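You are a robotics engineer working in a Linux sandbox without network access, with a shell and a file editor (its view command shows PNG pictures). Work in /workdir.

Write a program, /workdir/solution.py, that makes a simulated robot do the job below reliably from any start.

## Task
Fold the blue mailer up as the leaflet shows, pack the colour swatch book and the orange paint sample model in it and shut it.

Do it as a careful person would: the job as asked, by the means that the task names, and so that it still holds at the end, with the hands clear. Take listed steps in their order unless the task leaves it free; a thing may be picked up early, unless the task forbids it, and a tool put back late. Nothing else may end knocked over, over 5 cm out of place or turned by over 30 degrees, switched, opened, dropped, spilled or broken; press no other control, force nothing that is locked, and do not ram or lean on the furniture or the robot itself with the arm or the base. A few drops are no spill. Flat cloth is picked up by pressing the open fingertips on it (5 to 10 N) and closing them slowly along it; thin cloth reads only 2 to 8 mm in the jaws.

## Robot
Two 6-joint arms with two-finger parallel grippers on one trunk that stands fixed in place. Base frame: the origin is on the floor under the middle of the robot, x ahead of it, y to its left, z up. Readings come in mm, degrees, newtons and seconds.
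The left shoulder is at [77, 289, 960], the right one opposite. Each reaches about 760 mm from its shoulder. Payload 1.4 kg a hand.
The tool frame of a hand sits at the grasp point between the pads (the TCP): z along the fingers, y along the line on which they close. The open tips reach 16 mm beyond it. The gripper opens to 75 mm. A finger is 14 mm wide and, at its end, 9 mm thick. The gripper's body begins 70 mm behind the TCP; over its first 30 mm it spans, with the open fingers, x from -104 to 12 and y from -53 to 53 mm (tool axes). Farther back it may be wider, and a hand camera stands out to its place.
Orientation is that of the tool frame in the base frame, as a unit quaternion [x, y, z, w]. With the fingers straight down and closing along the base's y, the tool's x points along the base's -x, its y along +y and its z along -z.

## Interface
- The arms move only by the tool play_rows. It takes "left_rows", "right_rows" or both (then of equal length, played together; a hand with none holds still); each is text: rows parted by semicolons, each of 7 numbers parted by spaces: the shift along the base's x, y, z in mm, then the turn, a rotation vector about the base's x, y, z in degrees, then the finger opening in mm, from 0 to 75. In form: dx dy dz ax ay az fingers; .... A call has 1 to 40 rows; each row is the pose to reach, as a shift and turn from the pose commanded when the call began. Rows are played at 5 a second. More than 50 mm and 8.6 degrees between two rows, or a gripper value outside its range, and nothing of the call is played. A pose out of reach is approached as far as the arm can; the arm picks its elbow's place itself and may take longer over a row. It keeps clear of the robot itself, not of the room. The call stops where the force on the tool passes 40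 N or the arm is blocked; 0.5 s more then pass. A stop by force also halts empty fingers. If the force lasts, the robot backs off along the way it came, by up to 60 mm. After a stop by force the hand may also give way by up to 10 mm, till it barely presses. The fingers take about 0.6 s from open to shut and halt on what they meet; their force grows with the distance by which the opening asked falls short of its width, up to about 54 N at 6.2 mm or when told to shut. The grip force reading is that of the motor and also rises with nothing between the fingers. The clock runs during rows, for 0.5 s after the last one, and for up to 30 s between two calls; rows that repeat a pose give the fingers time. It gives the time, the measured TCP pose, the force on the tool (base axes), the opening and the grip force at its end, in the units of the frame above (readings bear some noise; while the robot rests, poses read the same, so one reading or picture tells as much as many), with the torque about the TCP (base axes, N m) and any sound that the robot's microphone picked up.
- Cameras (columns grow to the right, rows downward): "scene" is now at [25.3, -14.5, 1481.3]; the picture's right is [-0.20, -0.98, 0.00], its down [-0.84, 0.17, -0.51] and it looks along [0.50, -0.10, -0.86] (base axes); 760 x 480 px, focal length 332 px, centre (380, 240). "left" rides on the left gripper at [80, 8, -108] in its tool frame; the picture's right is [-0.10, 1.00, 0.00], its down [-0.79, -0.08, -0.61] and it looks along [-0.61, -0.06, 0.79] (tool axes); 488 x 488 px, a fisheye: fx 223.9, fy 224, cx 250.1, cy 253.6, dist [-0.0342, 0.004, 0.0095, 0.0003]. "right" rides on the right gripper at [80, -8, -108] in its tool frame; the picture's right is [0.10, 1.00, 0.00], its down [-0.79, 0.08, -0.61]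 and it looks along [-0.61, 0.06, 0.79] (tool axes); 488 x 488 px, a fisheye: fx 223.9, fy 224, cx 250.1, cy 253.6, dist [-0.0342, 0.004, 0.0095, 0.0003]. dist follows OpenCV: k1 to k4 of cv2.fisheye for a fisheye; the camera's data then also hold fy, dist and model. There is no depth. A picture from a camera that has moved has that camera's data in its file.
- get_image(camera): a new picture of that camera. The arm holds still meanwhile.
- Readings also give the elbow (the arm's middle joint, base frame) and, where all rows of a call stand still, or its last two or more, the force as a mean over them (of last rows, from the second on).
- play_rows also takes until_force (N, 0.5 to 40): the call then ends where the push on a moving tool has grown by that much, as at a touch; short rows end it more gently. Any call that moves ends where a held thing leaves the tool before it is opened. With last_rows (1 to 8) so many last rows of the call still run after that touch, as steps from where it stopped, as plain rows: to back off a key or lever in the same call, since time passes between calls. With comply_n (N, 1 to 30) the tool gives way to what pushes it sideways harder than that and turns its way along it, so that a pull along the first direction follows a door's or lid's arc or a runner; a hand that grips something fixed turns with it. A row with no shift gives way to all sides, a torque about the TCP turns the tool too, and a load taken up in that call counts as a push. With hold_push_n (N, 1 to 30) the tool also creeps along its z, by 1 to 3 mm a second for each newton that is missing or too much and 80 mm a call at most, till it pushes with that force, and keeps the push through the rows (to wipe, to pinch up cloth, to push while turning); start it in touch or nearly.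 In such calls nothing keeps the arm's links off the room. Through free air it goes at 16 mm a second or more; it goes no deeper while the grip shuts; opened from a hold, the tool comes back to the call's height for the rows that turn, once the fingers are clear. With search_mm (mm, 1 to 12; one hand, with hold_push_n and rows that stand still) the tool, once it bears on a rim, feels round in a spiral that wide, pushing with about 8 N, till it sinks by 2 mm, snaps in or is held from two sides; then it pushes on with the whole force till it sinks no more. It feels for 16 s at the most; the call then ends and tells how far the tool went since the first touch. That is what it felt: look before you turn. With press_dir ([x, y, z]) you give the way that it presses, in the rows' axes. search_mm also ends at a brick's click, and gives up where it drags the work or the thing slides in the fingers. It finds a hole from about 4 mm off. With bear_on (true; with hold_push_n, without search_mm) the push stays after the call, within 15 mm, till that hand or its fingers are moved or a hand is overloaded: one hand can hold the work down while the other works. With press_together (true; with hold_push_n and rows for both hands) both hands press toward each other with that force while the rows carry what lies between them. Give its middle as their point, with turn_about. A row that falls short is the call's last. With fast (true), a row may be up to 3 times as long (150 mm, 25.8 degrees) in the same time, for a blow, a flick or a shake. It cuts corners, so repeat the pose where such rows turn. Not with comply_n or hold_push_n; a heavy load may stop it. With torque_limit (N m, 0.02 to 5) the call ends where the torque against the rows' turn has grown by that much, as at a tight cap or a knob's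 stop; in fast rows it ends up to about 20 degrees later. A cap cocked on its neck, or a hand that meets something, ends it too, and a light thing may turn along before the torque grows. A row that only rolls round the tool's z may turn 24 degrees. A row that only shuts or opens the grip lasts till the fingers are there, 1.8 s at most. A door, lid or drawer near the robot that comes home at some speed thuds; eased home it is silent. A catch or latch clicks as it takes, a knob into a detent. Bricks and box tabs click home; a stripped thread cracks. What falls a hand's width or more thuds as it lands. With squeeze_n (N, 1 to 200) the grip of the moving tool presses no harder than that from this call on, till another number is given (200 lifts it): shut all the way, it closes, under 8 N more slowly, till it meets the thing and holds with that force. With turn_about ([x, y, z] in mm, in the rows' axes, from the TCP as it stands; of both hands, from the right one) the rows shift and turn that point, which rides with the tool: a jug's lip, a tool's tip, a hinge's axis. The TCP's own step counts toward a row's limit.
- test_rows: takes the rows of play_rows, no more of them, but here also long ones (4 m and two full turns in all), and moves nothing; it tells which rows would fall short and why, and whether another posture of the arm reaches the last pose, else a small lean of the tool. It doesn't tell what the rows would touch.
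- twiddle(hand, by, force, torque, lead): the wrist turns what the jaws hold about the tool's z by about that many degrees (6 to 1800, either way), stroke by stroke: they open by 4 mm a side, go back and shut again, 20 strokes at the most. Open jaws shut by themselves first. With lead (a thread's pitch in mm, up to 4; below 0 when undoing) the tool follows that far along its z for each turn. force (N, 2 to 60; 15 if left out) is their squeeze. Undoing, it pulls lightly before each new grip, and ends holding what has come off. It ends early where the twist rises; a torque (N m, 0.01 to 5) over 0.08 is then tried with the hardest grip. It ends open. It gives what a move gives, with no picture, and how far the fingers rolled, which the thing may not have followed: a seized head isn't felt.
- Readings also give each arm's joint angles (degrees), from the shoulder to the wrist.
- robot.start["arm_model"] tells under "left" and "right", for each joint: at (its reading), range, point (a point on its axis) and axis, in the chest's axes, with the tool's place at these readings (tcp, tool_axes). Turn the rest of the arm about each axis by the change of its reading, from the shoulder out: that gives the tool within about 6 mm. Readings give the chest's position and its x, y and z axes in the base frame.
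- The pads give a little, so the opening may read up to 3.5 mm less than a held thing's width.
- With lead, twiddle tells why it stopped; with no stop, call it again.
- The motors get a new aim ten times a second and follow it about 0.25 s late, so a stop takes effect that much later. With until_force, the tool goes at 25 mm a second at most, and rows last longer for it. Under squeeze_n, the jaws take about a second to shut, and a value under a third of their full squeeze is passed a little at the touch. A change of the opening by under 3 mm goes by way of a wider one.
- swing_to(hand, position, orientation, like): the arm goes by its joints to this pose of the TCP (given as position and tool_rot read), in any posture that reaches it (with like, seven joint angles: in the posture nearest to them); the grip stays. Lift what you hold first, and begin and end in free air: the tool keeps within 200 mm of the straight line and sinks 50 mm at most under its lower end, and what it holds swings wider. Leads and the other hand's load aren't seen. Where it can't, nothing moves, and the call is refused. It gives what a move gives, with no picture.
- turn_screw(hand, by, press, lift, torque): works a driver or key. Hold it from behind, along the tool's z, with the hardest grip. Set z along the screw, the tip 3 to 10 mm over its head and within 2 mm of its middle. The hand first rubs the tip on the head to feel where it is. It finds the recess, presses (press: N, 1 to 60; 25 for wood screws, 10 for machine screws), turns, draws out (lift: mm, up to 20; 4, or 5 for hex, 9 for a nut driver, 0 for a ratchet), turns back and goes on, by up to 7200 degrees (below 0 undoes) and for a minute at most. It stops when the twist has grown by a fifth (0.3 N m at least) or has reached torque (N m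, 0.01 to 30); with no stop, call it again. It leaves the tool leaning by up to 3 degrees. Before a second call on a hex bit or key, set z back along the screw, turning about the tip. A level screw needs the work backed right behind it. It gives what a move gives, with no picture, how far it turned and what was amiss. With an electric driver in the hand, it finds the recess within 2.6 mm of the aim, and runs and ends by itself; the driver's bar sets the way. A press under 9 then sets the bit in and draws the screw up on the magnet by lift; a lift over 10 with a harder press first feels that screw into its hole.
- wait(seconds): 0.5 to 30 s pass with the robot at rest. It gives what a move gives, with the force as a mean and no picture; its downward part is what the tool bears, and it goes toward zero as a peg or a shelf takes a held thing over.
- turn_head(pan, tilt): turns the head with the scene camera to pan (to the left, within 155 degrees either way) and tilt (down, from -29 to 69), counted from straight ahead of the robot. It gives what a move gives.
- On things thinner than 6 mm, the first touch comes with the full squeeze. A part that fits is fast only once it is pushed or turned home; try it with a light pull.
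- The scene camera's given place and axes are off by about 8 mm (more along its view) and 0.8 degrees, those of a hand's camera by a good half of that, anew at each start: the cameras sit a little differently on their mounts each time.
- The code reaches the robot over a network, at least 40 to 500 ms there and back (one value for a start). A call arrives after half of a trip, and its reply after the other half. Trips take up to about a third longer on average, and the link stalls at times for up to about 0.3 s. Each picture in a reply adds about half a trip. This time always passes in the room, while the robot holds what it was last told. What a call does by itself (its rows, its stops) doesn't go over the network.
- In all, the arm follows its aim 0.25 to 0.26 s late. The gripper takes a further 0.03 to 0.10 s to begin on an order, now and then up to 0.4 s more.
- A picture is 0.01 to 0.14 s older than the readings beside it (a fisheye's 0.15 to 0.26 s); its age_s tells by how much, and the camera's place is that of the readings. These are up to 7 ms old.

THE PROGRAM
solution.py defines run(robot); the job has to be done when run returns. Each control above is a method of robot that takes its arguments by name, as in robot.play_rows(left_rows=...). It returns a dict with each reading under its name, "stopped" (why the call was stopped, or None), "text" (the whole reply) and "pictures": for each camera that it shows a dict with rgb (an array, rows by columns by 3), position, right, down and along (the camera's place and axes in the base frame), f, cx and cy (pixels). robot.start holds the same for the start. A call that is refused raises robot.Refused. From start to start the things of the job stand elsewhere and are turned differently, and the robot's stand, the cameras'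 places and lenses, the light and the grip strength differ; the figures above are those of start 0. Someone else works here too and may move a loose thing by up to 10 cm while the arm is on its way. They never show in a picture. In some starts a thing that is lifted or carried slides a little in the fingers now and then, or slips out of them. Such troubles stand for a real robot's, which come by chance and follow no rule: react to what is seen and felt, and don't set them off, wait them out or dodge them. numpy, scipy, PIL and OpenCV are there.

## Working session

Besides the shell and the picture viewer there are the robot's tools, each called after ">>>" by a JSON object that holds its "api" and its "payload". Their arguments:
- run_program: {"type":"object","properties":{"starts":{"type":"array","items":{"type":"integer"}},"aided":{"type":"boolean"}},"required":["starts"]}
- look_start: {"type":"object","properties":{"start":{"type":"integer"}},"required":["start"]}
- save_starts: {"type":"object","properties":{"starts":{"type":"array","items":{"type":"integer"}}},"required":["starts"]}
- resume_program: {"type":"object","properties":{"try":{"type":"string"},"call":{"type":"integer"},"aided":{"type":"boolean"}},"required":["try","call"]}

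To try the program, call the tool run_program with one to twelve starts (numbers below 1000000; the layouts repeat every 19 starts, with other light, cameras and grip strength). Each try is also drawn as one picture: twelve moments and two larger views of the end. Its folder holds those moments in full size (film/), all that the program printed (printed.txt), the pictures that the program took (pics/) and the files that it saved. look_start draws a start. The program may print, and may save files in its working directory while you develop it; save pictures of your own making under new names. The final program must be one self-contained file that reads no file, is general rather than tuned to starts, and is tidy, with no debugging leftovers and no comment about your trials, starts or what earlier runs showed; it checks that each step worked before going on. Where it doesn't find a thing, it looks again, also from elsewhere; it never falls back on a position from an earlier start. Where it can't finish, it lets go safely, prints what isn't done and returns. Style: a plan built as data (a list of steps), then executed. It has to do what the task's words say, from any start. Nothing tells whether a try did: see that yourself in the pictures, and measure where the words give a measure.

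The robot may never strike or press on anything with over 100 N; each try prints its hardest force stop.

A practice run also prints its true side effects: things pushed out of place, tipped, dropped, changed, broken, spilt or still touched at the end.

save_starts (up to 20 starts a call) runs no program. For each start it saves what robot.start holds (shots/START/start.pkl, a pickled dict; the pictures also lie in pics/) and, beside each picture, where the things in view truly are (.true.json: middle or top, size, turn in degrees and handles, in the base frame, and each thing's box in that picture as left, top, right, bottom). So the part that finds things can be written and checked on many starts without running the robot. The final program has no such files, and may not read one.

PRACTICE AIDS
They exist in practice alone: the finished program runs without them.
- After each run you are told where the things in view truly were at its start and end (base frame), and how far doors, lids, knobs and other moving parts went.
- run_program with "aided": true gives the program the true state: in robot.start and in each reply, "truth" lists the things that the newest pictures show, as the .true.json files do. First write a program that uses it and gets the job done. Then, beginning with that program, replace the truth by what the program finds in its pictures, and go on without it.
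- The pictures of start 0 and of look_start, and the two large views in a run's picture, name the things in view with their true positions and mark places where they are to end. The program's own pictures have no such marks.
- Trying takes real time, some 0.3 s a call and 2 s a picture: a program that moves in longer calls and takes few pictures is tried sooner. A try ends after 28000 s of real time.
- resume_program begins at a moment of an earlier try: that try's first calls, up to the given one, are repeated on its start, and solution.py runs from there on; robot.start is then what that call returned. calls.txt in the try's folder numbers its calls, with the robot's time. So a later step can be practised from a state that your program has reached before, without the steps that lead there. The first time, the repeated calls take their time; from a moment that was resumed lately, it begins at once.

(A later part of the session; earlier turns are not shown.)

```bash
cd /workdir; sed -n 298,405p job.py; cat act.py
```

```text
        """Pinches a panel next to the table, flat or raised."""
        for attempt in range(4):
            if self.crease(hinge.name) > 42:
                return self.pinch(hand, hinge, hinge.width - 36, SCOOP)
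            if self.crease(hinge.name) > (23, 23, 17, 11)[attempt]:
                return self.scoop(hand, hinge)
            flat = self.crease(hinge.name) < 4
            self.lift_edge(hand, hinge, flat, (-3.5, -2, -4.5, -1)[attempt] if flat else -4.5)
            self.look(hand)
        raise Trouble(f'the {hinge.name} panel stays flat')

    def grasped(self, hand, hinge, angle, radius):
        self.note('pinch', hand)
        if self.opening(hand) < EMPTY:
            raise Trouble(f'the {hand} hand missed the {hinge.name} panel')
        self.holder, self.hinge, self.radius, self.angle, self.rise = hand, hinge, radius, angle, 0
        self.held_way = hinge.grip(angle, radius)
        for name in carried_by(hinge.name)[-2:]:
            self.rests[name] = max(self.rests[name], self.crease(name))
        self.anchor()
        self.held_error *= (*hinge.line[:2], 0)  # the pinch draws the card into line with the fingers

    def bend(self, angle, press=0, rise=0, under=None):
        """Turns the held panel about its crease, and the panel that bears it to the angle under."""
        def hinge(bearing):
            return self.hinge.at({**self.hinge.angles, parent: bearing})

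        parent = PANELS[self.hinge.name].parent
        start = vec(self.hinge.angles.get(parent, 0), self.angle, self.rise)
        end = vec(start[0] if under is None else under, angle, rise)
        way = hinge(end[0]).grip(angle, self.radius)
        self.go(self.holder, *[hinge(b).grip(a, self.radius, 0, min(press, 4)).but(up * Z) for b, a, up in steps(start, end, 6, 6, 20)],
                *[way.but(rise * Z, press=press)] * 2)
        self.hinge, self.angle, self.rise, self.held_way = hinge(end[0]), angle, rise, way
        for name, value in ((self.hinge.name, angle), (parent, under)):
            if value is not None:
                self.expect(name, value, 4)
                self.rests[name] = max(self.rests[name], .6 * value)

    def swing_lid(self, back, lid=0, press=0, rise=0):
        self.bend(lid, press, rise, back)

    def poses_along(self, places, start):
        """The mailer's frames along a route, smoothed and begun at this place."""
        places = vec(*places[:1] * 2, *places, *places[-1:] * 2)
        places[:, 2] = np.unwrap(places[:, 2], period=360)
        places = (places[:-2] + places[1:-1] + places[2:]) / 3 - places[0] + start
        return [place_frame(place, self.belief.mean[Belief.HEIGHT]) for place in places]

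    def carry(self, places):
        poses = self.poses_along(places, self.held_place())
        self.play(self.holder, [self.aim(self.holder, self.held_way.but(4 * Z), pose) for pose in poses] +
                  [self.aim(self.holder, self.held_way, poses[-1])] * 2)
        self.track()
        self.belief.doubt(Belief.PLACE, vec(4, 4, 2))

    def let_go(self, angle=None):
        name = self.hinge.name
        angle = angle or max(self.released(name), SCOOP * (name == 'front'))
        self.bend(angle, under=self.released('back') if name == 'lid' else None)
        self.track()
        hand, hinge, radius = self.holder, self.hinge, self.radius
        self.go(hand, *[hinge.grip(angle, radius, gap) for gap in (8, 22, 30, 30)])
        self.holder = None
        self.go(hand, hinge.grip(angle, radius, 30).but(back=hinge.depth(radius) + 24))
        self.expect(name, angle, 8)
        self.belief.doubt(Belief.PLACE, vec(3, 3, 1.5))

    # ------------------------------------------------------------ the folds

    def fold_front(self):
        needs = [front_need(hand, self.site) for hand in HANDS]
        if not self.holder:
            if self.crease('front') < 4:
                self.slide(needs)
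            need = max(needs, key=lambda need: self.room([need]))
            self.take(need.hand, need.best(self.belief.place))
        hand = self.holder
        self.bend(80)
        self.settle(wall_need(hand, 70, 110, FRONT_FOLD + 3), any_grip=True)
        self.bend(FRONT_FOLD, 5)
        self.wait(8)
        self.note('over', hand)
        self.bend(80)
        for side in HANDS:  # the ears have met the table
            self.expect(f'{side} front ear', -10, 4)

    def fold_back(self, hand=LEFT):
        """Raises the back wall with one hand, while the other one keeps the base down."""
        def pose(angle):
            return under_flap(toward, angle).on(side)

        side, needs = OTHER[hand], back_needs(hand)
        self.settle(*needs)
        hinge, toward = (need.best(self.belief.place) for need in needs[1:3])
        outward = -SIGN[side] * X
        self.travel(side, pose(0).but(65 * outward + 35 * Z))
        self.look(side)
        self.bend(45, rise=100)
        self.go(side, pose(0).but(50 * outward + 12 * Z), pose(0).but(8 * Z))
        self.ease(side, pose(0))
        self.let_go(WALL_LOW)
        self.travel(hand, presser(hinge).but(65 * Z))
        self.go(hand, presser(hinge).but(20 * Z))
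        self.go(hand, presser(hinge, 4), presser(hinge, HOLD), presser(hinge, HOLD), shift=12)
        self.note('press', hand)
        with suppress(Trouble):
            for angle in steps(10, BACK_RAISE, 12):
from eye import *

# ---------------------------------------------------------------- moving the robot

ROW_SHIFT, ROW_TURN = 44, 8.2
EMPTY = .9  # shut fingers that read less than this hold nothing


class Trouble(Exception):
    """A step went otherwise than it should."""


class Aim(NamedTuple):
    """A commanded pose in the base frame."""
    tip: np.ndarray
    axes: np.ndarray
    gap: float

    @property
    def tcp(self):
        return self.tip - TIP * self.axes[:, 2]


def between(start, ends, shift, turn):
    """Rows that lead through the aims in steps of at most so many millimetres and degrees."""
    rows = []
    for end in ends:
        swing = rotvec(end.axes @ start.axes.T)
        count = int(max(np.linalg.norm(end.tip - start.tip) / shift, np.linalg.norm(swing) / turn)) + 1
        rows += [Aim(start.tip + share * (end.tip - start.tip), spin(share * swing) @ start.axes,
                     start.gap + share * (end.gap - start.gap)) for share in np.arange(1, count + 1) / count]
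        start = end
    return rows


def within_reach(hand, aim):
    """The aim, leaned and shifted as little as it takes for the arm to reach it."""
    probes = np.r_[np.zeros((1, 6)), np.eye(6)]
    for _ in range(14):
        room = solve_joints(hand, aim.tip + probes[:, :3], spin(probes[:, 3:]) @ aim.axes)[1]
        if room[0] >= 1:
            return aim
        slope = room[1:] - room[0]
        change = np.clip(slope * (1.3 - room[0]) / (slope @ slope + 1e-6), -4, 4)
        aim = Aim(aim.tip + change[:3], spin(change[3:]) @ aim.axes, aim.gap)
    raise Trouble(f'a pose is out of the {hand} arm\'s reach')


class Rig:
    """The robot, moved by poses in the mailer's frame."""

    def __init__(self, robot):
        self.robot, self.reading, self.belief = robot, robot.start, Belief()
        self.aims = {hand: self.read(hand) for hand in HANDS}
        self.lag = {hand: np.zeros(6) for hand in HANDS}
        self.holder = self.held_way = self.held_error = None  # the hand that the mailer goes with, and its pose on it
        self.mount_fits, self.heard = {hand: [] for hand in HANDS}, ''
        self.loads = {}  # points of a carried thing, in the axes of its hand
        self.adrift = set()  # the hands whose commanded pose is known only roughly
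        for hand in HANDS:
            view, aim = View(hand, robot.start['pictures'][hand]), self.aims[hand]
            self.belief.nominal[hand] = self.belief.mount[hand] = np.linalg.inv(frame(aim.axes, aim.tip)) @ view.given

    def call(self, control, **arguments):
        try:
            reply = getattr(self.robot, control)(**arguments)
        except self.robot.Refused as refusal:
            raise Trouble(f'{control} was refused: {refusal}') from refusal
        self.heard += str(reply.get('heard', ''))
        if 'left_position' in reply:
            self.reading = reply
        return reply

    def check_grips(self):
        for hand in HANDS:
            if (hand == self.holder or hand in self.loads) and self.opening(hand) < EMPTY:
                raise Trouble(f'the {hand} hand has lost what it held')

    def wait(self, seconds):
        self.call('wait', seconds=seconds)

    def read(self, hand):
        axes = Rotation.from_quat(self.reading[hand + '_tool_rot']).as_matrix()
        return Aim(self.reading[hand + '_position'] + TIP * axes[:, 2], axes, min(max(self.opening(hand), 0), 75))

    def opening(self, hand):
        return self.reading[hand + '_opening']

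    def joints(self, hand, aim=None):
        return solve_joints(hand, *(aim or self.read(hand))[:2])[0]

    def true_frame(self, hand):
        tip, axes = hand_pose(hand, self.joints(hand) + self.belief.offsets(hand))
        return frame(axes, tip)

    def where(self, hand):
        """The pose that a hand has, in the mailer's frame."""
        local = np.linalg.inv(self.belief.pose) @ self.true_frame(hand)
        return Way(local[:3, 3], local[:3, :3], self.aims[hand].gap)

    def local(self, way):
        """A pose in the base frame, in the mailer's frame."""
        return way._replace(at=out_of(self.belief.pose, way.at), axes=self.belief.pose[:3, :3].T @ way.axes)

    def view(self, camera):
        view = View(camera, self.call('get_image', camera=camera)['pictures'][camera])
        if camera in HANDS and len(self.mount_fits[camera]) < 4 and self.opening(camera) > 35:
            change, share = find_mount(view, self.belief.nominal[camera], self.opening(camera))
            if share > .85:
                self.mount_fits[camera].append(change)
                self.belief.mount[camera] = nudged(self.belief.nominal[camera], np.mean(self.mount_fits[camera], 0))
        parts = [into(self.true_frame(hand), load) for hand, load in self.loads.items()]
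        for hand in HANDS:
            arm = arm_parts(hand, self.joints(hand) + self.belief.offsets(hand), self.read(hand).gap)
            parts += arm[:3] if hand == camera else arm
        view.hide(self.belief.camera(view)[0], parts)
        return view

    def command(self, hand, way, pose=None):
        """The joint angles to command for a pose, given that the joints read wrong and give under a load."""
        pose = self.belief.pose if pose is None else pose
        q, room = solve_joints(hand, into(pose, way.tip), pose[:3, :3] @ way.axes)
        if room < -14:
            raise Trouble(f'a pose is out of the {hand} arm\'s reach')
        if way.press:
            q = q - way.press * jacobian(hand, q, Y * way.pad * way.gap / 2)[2] / JOINT_STIFFNESS
        return q - self.belief.offsets(hand)

    def aim(self, hand, way, pose=None):
        return Aim(*hand_pose(hand, self.command(hand, way, pose)), way.gap)

    def play(self, hand, aims, shift=36, turn=ROW_TURN, **options):
        rows = [within_reach(hand, row) for row in between(self.aims[hand], aims, shift, turn)]
        while rows:
            start, rows = self.aims[hand], between(self.aims[hand], rows, ROW_SHIFT + .1, ROW_TURN + .1)
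            text = ';'.join(' '.join(f'{v:.2f}' for v in (*(row.tcp - start.tcp), *rotvec(row.axes @ start.axes.T),
                                                          np.clip(row.gap, 0, 75))) for row in rows[:40])
            reply = self.call('play_rows', **{hand + '_rows': text}, **options)
            short = next((reply[key] for key in reply if 'out of reach' in key), None)
            cut = reply['stopped'] or short
            last = min(int(cut.split('row ')[1].split()[0]) if cut else 40, len(rows), 40) - 1
            if reply['stopped']:  # a stop resets the commanded poses of both hands
                other, pressing, rows = OTHER[hand], self.aims[OTHER[hand]], rows[last:]
                self.aims = {hand: self.read(hand)._replace(gap=rows[0].gap), other: self.read(other)._replace(gap=pressing.gap)}
                self.adrift.update(HANDS)
                if 'left the tool' not in cut:
                    raise Trouble(cut)
                if other == self.holder:
                    self.play(other, [pressing])
            elif short:
                self.aims[hand] = self.read(hand)._replace(gap=rows[last].gap)
                self.adrift.add(hand)
                raise Trouble(f'the {hand} arm fell short in {short}')
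            else:
                self.aims[hand], rows = rows[last], rows[last + 1:]
            self.check_grips()

    def regain(self, hand):
        """Makes sure of the commanded pose, by commanding outright the one that the hand has."""
        if hand in self.adrift:
            self.aims[hand] = self.read(hand)._replace(gap=self.aims[hand].gap)
            self.call('swing_to', hand=hand, position=self.aims[hand].tcp.tolist(),
                      orientation=Rotation.from_matrix(self.aims[hand].axes).as_quat().tolist(),
                      like=list(self.reading[hand + '_joint angles']))
            self.adrift.discard(hand)

    def go(self, hand, *ways, steady=False, **pace):
        """Goes through poses. With steady, it keeps making up for what the joints gave way when last eased."""
        self.lag[hand] = self.lag[hand] * steady
        self.play(hand, [Aim(*hand_pose(hand, self.command(hand, way) + self.lag[hand]), way.gap) for way in ways], **pace)

    def ease(self, hand, *ways, keep=.85):
        """Goes pose by pose, each time making up for what the soft joints gave way at the last one."""
        for way in ways:
            self.track()
            lag = keep * (self.joints(hand, self.aims[hand]) - self.joints(hand))
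            self.lag[hand] = lag * min(1, 9 / max(abs(lag).max(), 1e-6))
            self.go(hand, way, steady=True, shift=14, turn=6)

    def held_place(self):
        """Where the mailer is, going by the holding hand alone."""
        held = self.true_frame(self.holder)
        turn = held[:3, :3] @ self.held_way.axes.T
        yaw = np.arctan2(turn[1, 0] - turn[0, 1], turn[0, 0] + turn[1, 1]) / RAD
        return vec(*(held[:3, 3] - spin(Z * yaw) @ self.held_way.tip)[:2], yaw)

    def track(self):
        """Lets the believed mailer go along with the hand that holds it."""
        if self.holder:
            place = self.held_place()
            self.belief.mean[Belief.PLACE] = place + spin(Z * place[2]) @ self.held_error

    def anchor(self):
        if self.holder:
            place = self.held_place()
            error = self.belief.place - place
            self.held_error = spin(-Z * place[2]) @ vec(*error[:2], wrap(error[2]))

    def clearance(self, hand, path, gap, frames):
        """For each pose on a path of joint angles, the room between the hand and the card, the table and the other hand."""
        hull = np.r_[finger_points(max(gap, self.opening(hand)), 12), HAND_BODY, self.loads.get(hand, HAND_BODY[:0])]
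        points = np.array([hull @ axes.T + tip for tip, axes in (hand_pose(hand, q + self.belief.offsets(hand)) for q in path)])
        others = into(self.true_frame(OTHER[hand]), vec((0, 0, 0), (-30, 0, -60), (-44, 0, -120), (-44, 0, -180), (70, 0, -130)))
        rooms = (card_distance(points.reshape(-1, 3), frames).reshape(len(path), -1), points[..., 2] - TABLE - 25,
                 np.linalg.norm(points[:, :, None] - others, axis=3).min(2) - 70)
        return np.min(rooms, (0, 2))

    def travel(self, hand, way, pose=None):
        """Goes through free air by the joints, rising on the way as far as it takes to clear the mailer."""
        self.regain(hand)
        start, end, frames = self.joints(hand, self.aims[hand]), self.command(hand, way, pose), self.belief.frames()
        gap, count, routes = max(way.gap, self.aims[hand].gap), int(abs(end - start).max() / 6) + 2, []
        ends, at_ends = vec(*[hand_pose(hand, q)[0] for q in (start, end)]), self.clearance(hand, [start, end], gap, frames)
        for rise, inward in itertools.product((0, 50, 110, 180, 250), (0, 60, 140)):
            def raised(q, share):
                tip, axes = hand_pose(hand, q)
                return solve_joints(hand, tip + share * (rise * Z + inward * unit((arm_root(hand) - tip) * (1, 1, 0))), axes)

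            shares = np.linspace(0, 1, int(np.hypot(rise, inward) / 35) + 2)[1:-1]
            path, room = zip(*[raised(start, share) for share in shares],
                             *[raised(start + share * (end - start), 1) for share in np.linspace(0, 1, count + 1)],
                             *[raised(end, share) for share in shares[::-1]])
            if min(room) > min(2, room[0] - 1 if rise + inward == 0 else 2) - 4:
                away = np.linalg.norm(vec(*[hand_pose(hand, q)[0] for q in path])[:, None] - ends, axis=2)
                wanted = np.minimum((at_ends - 4 + .15 * away).min(1), 22)
                routes.append(((self.clearance(hand, path, gap, frames) - wanted).min(), path))
                if routes[-1][0] > 0:
                    break
        if not routes:
            raise Trouble(f'the {hand} arm has no way there')
        score, path = max(routes, key=lambda route: route[0])
        self.tight(score)
        path = [*path, end]
        gaps = np.linspace(self.aims[hand].gap, way.gap, len(path))
        self.play(hand, [Aim(*hand_pose(hand, q), g) for q, g in zip(path, gaps)], shift=ROW_SHIFT)

    def park(self, hand):
        tip = vec(270, 400 * SIGN[hand], 930)
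        self.regain(hand)
        if np.linalg.norm(self.aims[hand].tip - tip) > 45:
            self.travel(hand, Way(tip, spin(Z * 25 * SIGN[hand]) @ DOWN, self.aims[hand].gap), np.eye(4))

    def touch_down(self, hand, way):
        """Sets both fingertips on the card, and learns from that how high they truly are."""
        way = way._replace(at=way.tip, pad=0)
        self.ease(hand, way.but(5 * Z))
        self.go(hand, way, *[way.but(press=8)] * 3, steady=True, shift=6)
        q, rows, misses = self.joints(hand) + self.belief.offsets(hand), np.zeros((2, len(self.belief.mean))), []
        tip, axes = hand_pose(hand, q)
        for row, pad in zip(rows, (1, -1)):
            offset = Y * pad * way.gap / 2
            row[Belief.JOINTS[hand]] = row[Belief.POSTURE[hand]] = jacobian(hand, q, offset)[2]
            row[Belief.HEIGHT] = -1
            misses.append(into(self.belief.pose, way.tip + way.axes @ offset)[2] - (tip + axes @ offset)[2])
        self.belief.observe(rows, np.clip(misses, -5, 5), .6)
        return misses
```

```bash
cd /workdir; cat eye.py
```

```text
from geo import *

# ---------------------------------------------------------------- pictures


class View:
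    """A picture with its lens. A camera is a frame with x to the right, y down and z along the view."""

    def __init__(self, name, picture):
        self.name = name
        self.given = frame(np.c_[picture['right'], picture['down'], picture['along']], picture['position'])
        self.focal, self.centre = vec(picture['f'], picture.get('fy', picture['f'])), vec(picture['cx'], picture['cy'])
        self.dist = picture.get('dist')
        rgb = picture['rgb'].astype(np.float32)
        light = rgb.sum(2)
        table = (light > np.percentile(light, 70)) & (abs(rgb[..., 2] - rgb[..., 0]) < .1 * light)
        self.rgb = rgb / np.median(rgb[table] if table.sum() > 1000 else rgb[light > np.percentile(light, 70)], 0)
        self.light, self.blue = self.rgb.mean(2), self.rgb[..., 2] - self.rgb[..., 0]
        self.card, self.hidden = self.blue > .3 * (self.light + .05), np.zeros(light.shape, np.float32)

    def project(self, camera, points):
        local = out_of(camera, points)
        if self.dist is None:
            return self.centre + self.focal * local[..., :2] / np.maximum(local[..., 2:], 1)
        radius = np.hypot(local[..., 0], local[..., 1]) + 1e-9
        angle = np.minimum(np.arctan2(radius, local[..., 2]), 1.6)
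        return self.centre + self.focal * local[..., :2] * (angle * self.stretch(angle) / radius)[..., None]

    def stretch(self, angle):
        return np.polyval([*self.dist[::-1], 1], angle ** 2)

    def holds(self, pixels, border=4):
        return ((pixels > border) & (pixels < vec(*self.light.shape[::-1]) - 1 - border)).all(-1)

    def hide(self, camera, parts):
        """Marks what these parts of the robot may cover."""
        for part in parts:
            ahead = part[out_of(camera, part)[:, 2] > 10]
            if len(ahead):
                cv2.fillConvexPoly(self.hidden, cv2.convexHull(self.project(camera, ahead).astype(np.int32)), 1)
        if self.dist is not None:  # the black corners of a fisheye's picture
            self.hidden[np.hypot(*(np.indices(self.light.shape) - self.centre[::-1, None, None])) > 236] = 1
        self.hidden = cv2.dilate(self.hidden, np.ones((9, 9))) * ~self.card
        self.mailer = self.evidence('mailer')

    def evidence(self, thing):
        """For each pixel 1 if it has the thing's colour, -1 if not, and 0 if the thing may lie behind it."""
        red, green, blue = np.moveaxis(self.rgb, 2, 0)
        orange = (red - blue > .55 * red + .06) & (green < .7 * red)
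        dark = (self.light < .45) & ~self.card & ~orange
        own, unsure = {'mailer': (self.card, dark | orange), 'model': (orange, self.hidden),
                       'book': (dark & (self.hidden == 0), orange)}[thing]
        if thing != 'mailer':  # print and glints
            own = cv2.morphologyEx(np.uint8(own), cv2.MORPH_CLOSE, np.ones((7, 7)))
        return np.where(own, 1, (self.hidden - 1) * (1 - unsure)).astype(np.float32)

    def match(self, camera, thing, solids, place, reach, turns, pitch):
        """Slides and turns a shape, made of convex solids, about a place.

        Gives the place at which the shape and its surroundings agree best with the picture, and how well (1 at best).
        """
        def shadow(points):
            return (eye + (points - eye) * (level - eye[2]) / np.minimum(points[:, 2:] - eye[2], -20))[:, :2]

        eye, level, found = camera[:3, 3], np.median(np.concatenate(solids)[:, 2]), []
        shapes = [[(shadow(into(place_frame(place + turn * Z, 0), solid)) - place[:2]) / pitch for solid in solids]
                  for turn in turns]
        half, reach = int(max(abs(part).max() for shape in shapes for part in shape)) + 6, int(reach / pitch)
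        offsets = pitch * np.arange(-half - reach, half + reach + 1)
        cells = np.stack(np.broadcast_arrays(*np.meshgrid(place[0] + offsets, place[1] + offsets), level), -1)
        plan = sample(self.evidence(thing), self.project(camera, cells))
        for turn, shape in zip(turns, shapes):
            inner = np.zeros((2 * half + 1,) * 2, np.float32)
            for part in shape:
                cv2.fillConvexPoly(inner, cv2.convexHull(np.int32(16 * (part + half) + .5)), 1, shift=4)
            template = 2 * inner - cv2.dilate(inner, np.ones((9, 9)))
            scores = cv2.matchTemplate(plan, template, cv2.TM_CCORR) / abs(template).sum()
            found.append((scores.max(), *(pitch * (vec(*cv2.minMaxLoc(scores)[3]) - reach)), turn))
        score, *move = max(found)
        return place + move, score


def sample(image, pixels):
    return ndimage.map_coordinates(image, [pixels[..., 1], pixels[..., 0]], order=1)


def nudged(camera, change):
    return camera @ frame(spin(change[3:]), change[:3])


def peak_offset(before, peak, after):
    return np.clip(.5 * (before - after) / np.minimum(before - 2 * peak + after, -1e-6), -.5, .5)


def find_mount(view, nominal, gap):
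    """Where a hand's camera truly sits on its gripper, from the outline of the fingers in its picture."""
    points, directions = [], []
    for side in (1, -1):
        corners = vec((-44.9, 0, -56), (-6.6, 0, 0), (6.9, 0, 0), (6.9, 2.52, 0), (6.9, 7.28, -27.2), (6.9, 20.2, -58.3))
        corners = (corners + gap / 2 * Y) * (1, side, 1)
        for a, b, count in zip(corners, corners[1:], (14, 3, 1, 10, 12)):
            points += [a + (b - a) * share for share in (np.arange(count) + .7) / (count + .4)]
            directions += [side * unit(b - a)] * count
    points, directions, change = np.array(points), np.array(directions), np.zeros(6)
    for reach in (16, 10, 5, 3, 2):
        pixels = view.project(nudged(nominal, change), points)
        along = view.project(nudged(nominal, change), points + .3 * directions) - pixels
        normal = unit(np.c_[along[:, 1], -along[:, 0]])
        offsets = np.arange(-reach - 2, reach + 2.01, .5)
        light = sample(view.light, pixels[:, None] + offsets[:, None] * normal[:, None]) + .04
        dark = np.median(sample(view.light, pixels - 3 * normal)) + .04
        rise = light[:, 6:-2] + light[:, 5:-3] - light[:, 3:-5] - light[:, 2:-6]
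        rise *= (light[:, :-8] < 1.7 * dark) & (light[:, 8:] > 1.35 * light[:, :-8])
        rows, best = np.arange(len(points)), rise[:, 1:-1].argmax(1) + 1
        found = rise[rows, best] > .4 * dark
        shift = offsets[4:-4][best] + .5 * peak_offset(*(rise[rows, best + k] for k in (-1, 0, 1)))
        edge = pixels + normal * shift[:, None]

        def misfit(x):
            return np.r_[2 * ((view.project(nudged(nominal, x), points) - edge) * normal).sum(1)[found],
                         x[:3] / 4, x[3:] / .46]

        change = least_squares(misfit, change, loss='soft_l1', f_scale=max(1, reach / 4)).x
    return change, (abs(misfit(change)[:-6]) < 1.5).sum() / len(points)


# ---------------------------------------------------------------- the mailer's edges in a picture

def rim_table():
    """Points along the outlines: panel, place, outward normal and the panel across a crease (or -1)."""
    rows = []
    for index, panel in enumerate(PANELS.values()):
        a, b = panel.outline, np.roll(panel.outline, -1, 0)
        sense = np.sign(np.sum(a[:, 0] * b[:, 1] - a[:, 1] * b[:, 0]))
        for start, edge in zip(a, b - a):
            length = np.linalg.norm(edge)
            normal = sense * vec(edge[1], -edge[0]) / length
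            for run in np.linspace(3, length - 3, int(length / 4)) if length > 8 else ():
                point = start + edge * run / length
                across = [k for k, other in enumerate(PANELS.values())
                          if k != index and inside((point + normal)[None], other.outline)[0]]
                rows.append([index, *point, *normal, (across + [-1])[0]])
    return np.array(rows)


def carried_by(name):
    return [] if name == 'base' else carried_by(PANELS[name].parent) + [name]


RIM = rim_table()
MOVES_WITH = np.array([[crease in carried_by(name) for crease in CREASES] for name in PANELS])


def ray_hits(origin, rays, frames):
    """The distance along each ray to each panel."""
    hits = []
    for matrix, panel in zip(frames, PANELS.values()):
        start, local = out_of(matrix, origin), rays @ matrix[:3, :3]
        run = -start[2] / np.where(abs(local[:, 2]) < 1e-9, 1e-9, local[:, 2])
        hits.append(np.where((run > 0) & inside(start[:2] + local[:, :2] * run[:, None], panel.outline), run, np.inf))
    return np.array(hits)


class Edges(NamedTuple):
    panel: np.ndarray
    point: np.ndarray
    outward: np.ndarray
    along: np.ndarray
    plain: np.ndarray  # whether something other than blue card lies beyond the edge


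def visible_edges(camera, frames):
    panel, across, eye = RIM[:, 0].astype(int), RIM[:, 5].astype(int), camera[:3, 3]
    matrix = frames[panel]
    normal, outward = matrix[:, :3, 2], np.einsum('nij,nj->ni', matrix[:, :3, :2], RIM[:, 3:5])
    point = np.einsum('nij,nj->ni', matrix[:, :3, :2], RIM[:, 1:3]) + matrix[:, :3, 3]
    sight = unit(eye - point)
    facing = (sight * normal).sum(1)
    point = point + CARD / 2 * normal * np.sign(facing)[:, None]
    bent = (frames[across][:, :3, 2] * normal).sum(1) < .9
    shown = np.flatnonzero((abs(facing) > .12) & ((across < 0) | bent) & (sight @ camera[:3, 2] < -.3))

    def behind(targets):
        hits = ray_hits(eye, unit(targets - eye), frames)
        hits[panel[shown], np.arange(len(shown))] = np.inf
        return hits.min(0) - np.linalg.norm(point[shown] - eye, axis=1)

    shown = shown[behind(point[shown] - 2 * outward[shown]) > -3]
    depth = behind(point[shown] + 3 * outward[shown] / np.maximum(abs(facing[shown]), .4)[:, None])
    cut = (across[shown] < 0) & ((sight * outward).sum(1)[shown] > .25)
    keep = depth > np.where(across[shown] < 0, 8, -6)
    plain, shown = (np.isinf(depth) | cut)[keep], shown[keep]
    return Edges(panel[shown], point[shown], outward[shown], np.cross(normal, outward)[shown], plain)


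def trace_edges(view, camera, edges, reach):
    """Looks across each edge: its normal in the picture, how far off it is, whether it's found or at least in view."""
    pixels = view.project(camera, edges.point)
    along = unit(view.project(camera, edges.point + .5 * edges.along) - pixels)
    normal = np.c_[along[:, 1], -along[:, 0]]
    normal *= np.sign((normal * (view.project(camera, edges.point + .5 * edges.outward) - pixels)).sum(1))[:, None]
    offsets = np.arange(-reach - 3, reach + 3.01, .5)
    grid = pixels[:, None, None] + offsets[:, None, None] * normal[:, None, None] + \
        vec(-2, 0, 2)[:, None] * along[:, None, None]
    blue, light = sample(view.blue, grid).mean(2), sample(view.light, grid).mean(2)
    card = blue > .3 * (light + .05)
    dark = (blue < .2 * (light + .05)) & ((light < .33) | (sample(view.hidden, grid[:, :, 1]) > .5))
    fall = (blue[:, 4:-8] + blue[:, 5:-7] - blue[:, 7:-5] - blue[:, 8:-4]) / 2
    fall /= np.maximum(blue[:, 2:-10], blue[:, 10:-2]) + .04
    fall = np.where(edges.plain[:, None], fall * ~dark[:, 12:], 2.5 * abs(fall) * (card[:, 12:] & card[:, 8:-4]))
    fall *= card[:, :-12] & card[:, 2:-10]
    offsets, rows, last = offsets[6:-6], np.arange(len(pixels)), fall.shape[1] - 2
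    best = np.clip((np.minimum(fall, .6) + .1 * fall - .15 * abs(offsets) / reach).argmax(1), 1, last)
    for _ in range(3):
        best = np.clip(best - 1 + np.argmax([fall[rows, best + k] for k in (-1, 0, 1)], 0), 1, last)
    before, peak, after = (fall[rows, best + k] for k in (-1, 0, 1))
    middle = dark.shape[1] // 2
    in_view = view.holds(pixels) & ~dark[:, middle - 6:middle + 7].any(1)
    found = (peak > .22) & (peak >= before) & (peak >= after)
    return normal, offsets[best] + .5 * peak_offset(before, peak, after), found, in_view


# ---------------------------------------------------------------- what is believed

class Belief:
    """A Kalman filter over the mailer's place and creases and the errors of the scene camera and the arms."""
    PLACE, HEIGHT, SCENE = [0, 1, 3], 2, np.arange(21, 27)
    CREASE = {name: 4 + k for k, name in enumerate(CREASES)}
    JOINTS = {LEFT: np.arange(27, 33), RIGHT: np.arange(33, 39)}
    POSTURE = {LEFT: np.arange(39, 45), RIGHT: np.arange(45, 51)}  # the part that holds near one posture only
    POSTURE_SPREAD = vec(.35, .35, .4, .5, .45, .45)

    def __init__(self):
        self.mean, self.cov, self.mount, self.nominal = np.zeros(51), np.eye(51), {}, {}
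        self.assume(self.HEIGHT, TABLE + CARD / 2, 1)
        self.assume(self.SCENE, 0, vec(6, 6, 10, .8, .8, .8))
        for hand in HANDS:
            self.assume(self.JOINTS[hand], 0, vec(1, 1.5, 1.5, 2.5, 2.5, 2.5))
            self.assume(self.POSTURE[hand], 0, self.POSTURE_SPREAD)

    def assume(self, index, value, spread):
        self.mean[index] = value
        self.cov[index, :] = 0
        self.cov[:, index] = 0
        self.cov[index, index] = np.square(spread)

    def doubt(self, index, spread):
        self.cov[index, index] += np.square(spread)

    def loosen(self, camera):
        """Allows for what may have changed since the last picture."""
        self.doubt(self.PLACE, vec(2, 2, 1))
        for name, angle in self.angles.items():
            self.doubt(self.CREASE[name], max((9 if abs(angle) > 5 else 1) - self.spread(name) ** 2, 0) ** .5)
        if camera in HANDS:
            self.assume(self.POSTURE[camera], 0, self.POSTURE_SPREAD)

    def spread(self, name):
        return self.cov[self.CREASE[name], self.CREASE[name]] ** .5

    def observe(self, rows, misses, spread):
        gain = self.cov @ rows.T @ np.linalg.inv(rows @ self.cov @ rows.T + spread ** 2 * np.eye(len(rows)))
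        self.mean, self.cov = self.mean + gain @ misses, self.cov - gain @ rows @ self.cov

    @property
    def place(self):
        return self.mean[self.PLACE]

    @property
    def pose(self):
        return frame(spin(Z * self.mean[3]), self.mean[:3])

    @property
    def angles(self):
        return dict(zip(CREASES, self.mean[4:21]))

    def frames(self):
        return {name: self.pose @ matrix for name, matrix in panel_frames(self.angles).items()}

    def offsets(self, hand):
        return self.mean[self.JOINTS[hand]] + self.mean[self.POSTURE[hand]]

    def camera(self, view):
        """The true frame of a picture's camera, and its shift and turn for a change of each belief."""
        motion = np.zeros((6, len(self.mean)))
        if view.name not in HANDS:
            camera = nudged(view.given, self.mean[self.SCENE])
            motion[:, self.SCENE] = np.kron(np.eye(2), camera[:3, :3])
            return camera, motion
        hand, read = view.name, view.given @ np.linalg.inv(self.nominal[view.name])
        q = solve_joints(hand, read[:3, 3], read[:3, :3])[0] + self.offsets(hand)
        motion[:, self.JOINTS[hand]] = motion[:, self.POSTURE[hand]] = jacobian(hand, q, self.mount[hand][:3, 3])
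        tip, axes = hand_pose(hand, q)
        return frame(axes, tip) @ self.mount[hand], motion

    def measure(self, view, reach):
        """The visible edges, how they shift in the picture with each belief, and what the picture shows of them."""
        (camera, motion), frames = self.camera(view), self.frames()
        edges = visible_edges(camera, np.array(list(frames.values())))
        normal, miss, found, in_view = trace_edges(view, camera, edges, reach)
        pixels = view.project(camera, edges.point)
        slope = np.stack([((view.project(camera, edges.point + .1 * v) - pixels) * normal).sum(1) * 10
                          for v in np.eye(3)], 1)
        rows = -np.c_[slope, np.cross(edges.point - camera[:3, 3], slope) * RAD] @ motion
        rows[:, :3], rows[:, 3] = slope, np.cross(edges.point - self.mean[:3], slope)[:, 2] * RAD
        for k, name in enumerate(CREASES):
            axis = frames[name][:3, :3] @ np.cross(PANELS[name].outward, Z)
            lever = edges.point - into(frames[name], PANELS[name].crease)
            rows[:, 4 + k] = np.cross(lever, slope) @ axis * RAD * MOVES_WITH[edges.panel, k]
        return edges, rows, miss, found, in_view

    def fitted(self, view, guess, free=(), reaches=(24, 16, 10, 6, 4, 3, 2.5)):
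        """The belief that a picture leads to from a first guess, which for the free entries replaces the old belief.

        Its share tells how many of the plain edges in view lie where they should, its merit how likely it is.
        """
        trial, information, near = copy.copy(self), np.linalg.inv(self.cov), view.name in HANDS
        trial.mean, prior = guess, self.guess(list(free), guess[list(free)])
        for reach in reaches:
            edges, rows, miss, found, in_view = trial.measure(view, reach if near else .6 * reach + .5)
            change = np.zeros(len(guess))
            for scale in reach / vec(1, 2, 3, 4, 4):
                weight = found * np.where(edges.plain, 1, .4) / (1 + ((miss - rows @ change) / scale) ** 2)
                weight /= max(1.5, reach / 2) ** 2
                total = information + rows.T * weight @ rows
                change = np.linalg.solve(total, rows.T * weight @ miss + information @ (prior - trial.mean))
            trial.mean = trial.mean + change
        hit, telling = found & (abs(miss) < 1.5), in_view & edges.plain
        trial.cov, trial.share = np.linalg.inv(total), ((hit & telling).sum() + 12) / (telling.sum() + 12)
        camera, cover, change = trial.camera(view)[0], np.zeros_like(view.hidden), trial.mean - self.mean
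        for index, matrix in enumerate(trial.frames().values()):
            rim = into(matrix, RIM[RIM[:, 0] == index, 1:4] * (1, 1, 0))
            cv2.fillPoly(cover, [np.int32(view.project(camera, rim) + .5)], 1)
        trial.merit = np.where(edges.plain, 2 * hit - 1, hit - .3)[in_view].sum() + \
            (cover * view.mailer).sum() / (30 if near else 8) - 3 * np.sqrt(change @ information @ change)
        return trial

    def guess(self, index, value):
        mean = self.mean.copy()
        mean[index] = value
        return mean

    def seen(self, view, first=None):
        """The belief after a picture; creases that are in doubt are tried at all their angles."""
        doubtful = [name for name in CREASES if self.spread(name) > 6]
        free, best = [self.CREASE[name] for name in doubtful], self.fitted(view, self.mean if first is None else first)
        for name in doubtful * min(len(doubtful), 2):
            angles = [angle for angle in range(0, 136 if name == 'flap' else 91, 15)
                      if abs(angle - best.angles[name]) > 8 and abs(angle - self.angles[name]) < 5 * self.spread(name) + 8]
            trials = [self.fitted(view, best.guess(self.CREASE[name], angle), free, (12, 7, 4, 2.5)) for angle in angles]
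            best = max([best] + trials, key=lambda trial: trial.merit)
        return best

    def sought(self, view, reach, turn):
        """The belief after a picture in which the mailer may have shifted and turned this far."""
        camera, place = self.camera(view)[0], self.place
        solids = [into(matrix, PANELS[name].corners) + self.mean[self.HEIGHT] * Z
                  for name, matrix in panel_frames(self.angles).items()]
        for reach, turns in ((reach, np.arange(-turn, turn + 1, 6)), (24, np.arange(-6, 7, 2))):
            place = view.match(camera, 'mailer', solids, place, reach, turns, 4)[0]
        return self.seen(view, self.guess(self.PLACE, place))


# ---------------------------------------------------------------- the other things on the table

ITEMS = {'book': vec(115, 36, 16), 'model': vec(100, 42, 19)}
TRAY_FLOOR, TRAY_HALF = TABLE + 4, 112


def match_item(view, camera, name, middle, reach):
    """The place of the book or the model within reach of a middle, and how well the picture agrees with it."""
    corners = lattice([(-.5, .5), (-.5, .5), (0, 1)], 1)
    taper = 1 - corners[:, 2:] * (vec(.3, .3, 0) if name == 'model' else 0)
    solids = [corners * taper * ITEMS[name] + TRAY_FLOOR * Z]
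    place, rough = view.match(camera, name, solids, vec(*middle[:2], 0), reach, np.arange(-90, 90, 12), 4)
    place, fine = view.match(camera, name, solids, place, 15, np.arange(-10, 11, 2), 1.5)
    return place, (rough + fine) / 2


def share_in_mailer(view, camera, pose, name):
    """How much of the book or the model is seen through the mailer's opening."""
    length, width, _ = ITEMS[name]
    opening = view.project(camera, into(pose, lattice([(-78, 78), (-46, 46), (61, 61)], 2)))
    return (sample(view.evidence(name), opening) > .5).sum() * 4 / (length * width)


class Site(NamedTuple):
    """The room on the table, in x from its front edge to what stands at its back, and the middle of the tray."""
    front: float
    back: float
    tray: np.ndarray

    def crowding(self, angles, places):
        """For each place of the mailer, how far it reaches beyond that room."""
        outlines = {name: into(matrix, PANELS[name].corners) for name, matrix in panel_frames(angles).items()}
        points = np.concatenate(list(outlines.values()))
        whole, base, low = (at_places(places, part) for part in (points, outlines['base'], points[points[:, 2] < 30]))
        return np.maximum([whole[..., 0].max(1) + 8 - self.back, STAND_FRONT + 10 - whole[..., 0].min(1),
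                           self.front + 5 - base[..., 0].min(1),
                           TRAY_HALF - abs(low[..., :2] - self.tray).max(2).min(1)], 0).sum(0)

    def support(self, places, way):
        """For each place of the mailer, the room that the table's edge leaves to a fingertip that stands on it."""
        return (at_places(places, way.at[None])[:, 0, 0] - self.front - 6) / 2


def find_site(view, camera, frames, tray):
    xs = np.arange(150, 860, 4.)
    cells = np.stack(np.broadcast_arrays(xs[:, None], np.arange(-60, 440, 4.), TABLE), -1)
    light, blue, hidden = (sample(image, view.project(camera, cells)) for image in (view.light, view.blue, view.hidden))
    rough = ndimage.maximum_filter(light, 3) - ndimage.minimum_filter(light, 3) > .22 * light
    known = (hidden == 0) & (np.linalg.norm(cells[..., :2] - tray, axis=2) > 1.25 * TRAY_HALF)
    known &= card_distance(cells.reshape(-1, 3), frames).reshape(known.shape) > 14
    taken, middle = known & (rough | (light < .5) | (abs(blue) > .2 * light)), frames['base'][0, 3]
    front = xs[(xs < middle) & (taken.sum(1) > .5 * known.sum(1))].max(initial=xs[0])
    return Site(front, xs[(xs > middle + 60) & (taken.sum(1) > 5)].min(initial=xs[-1]), tray)
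```

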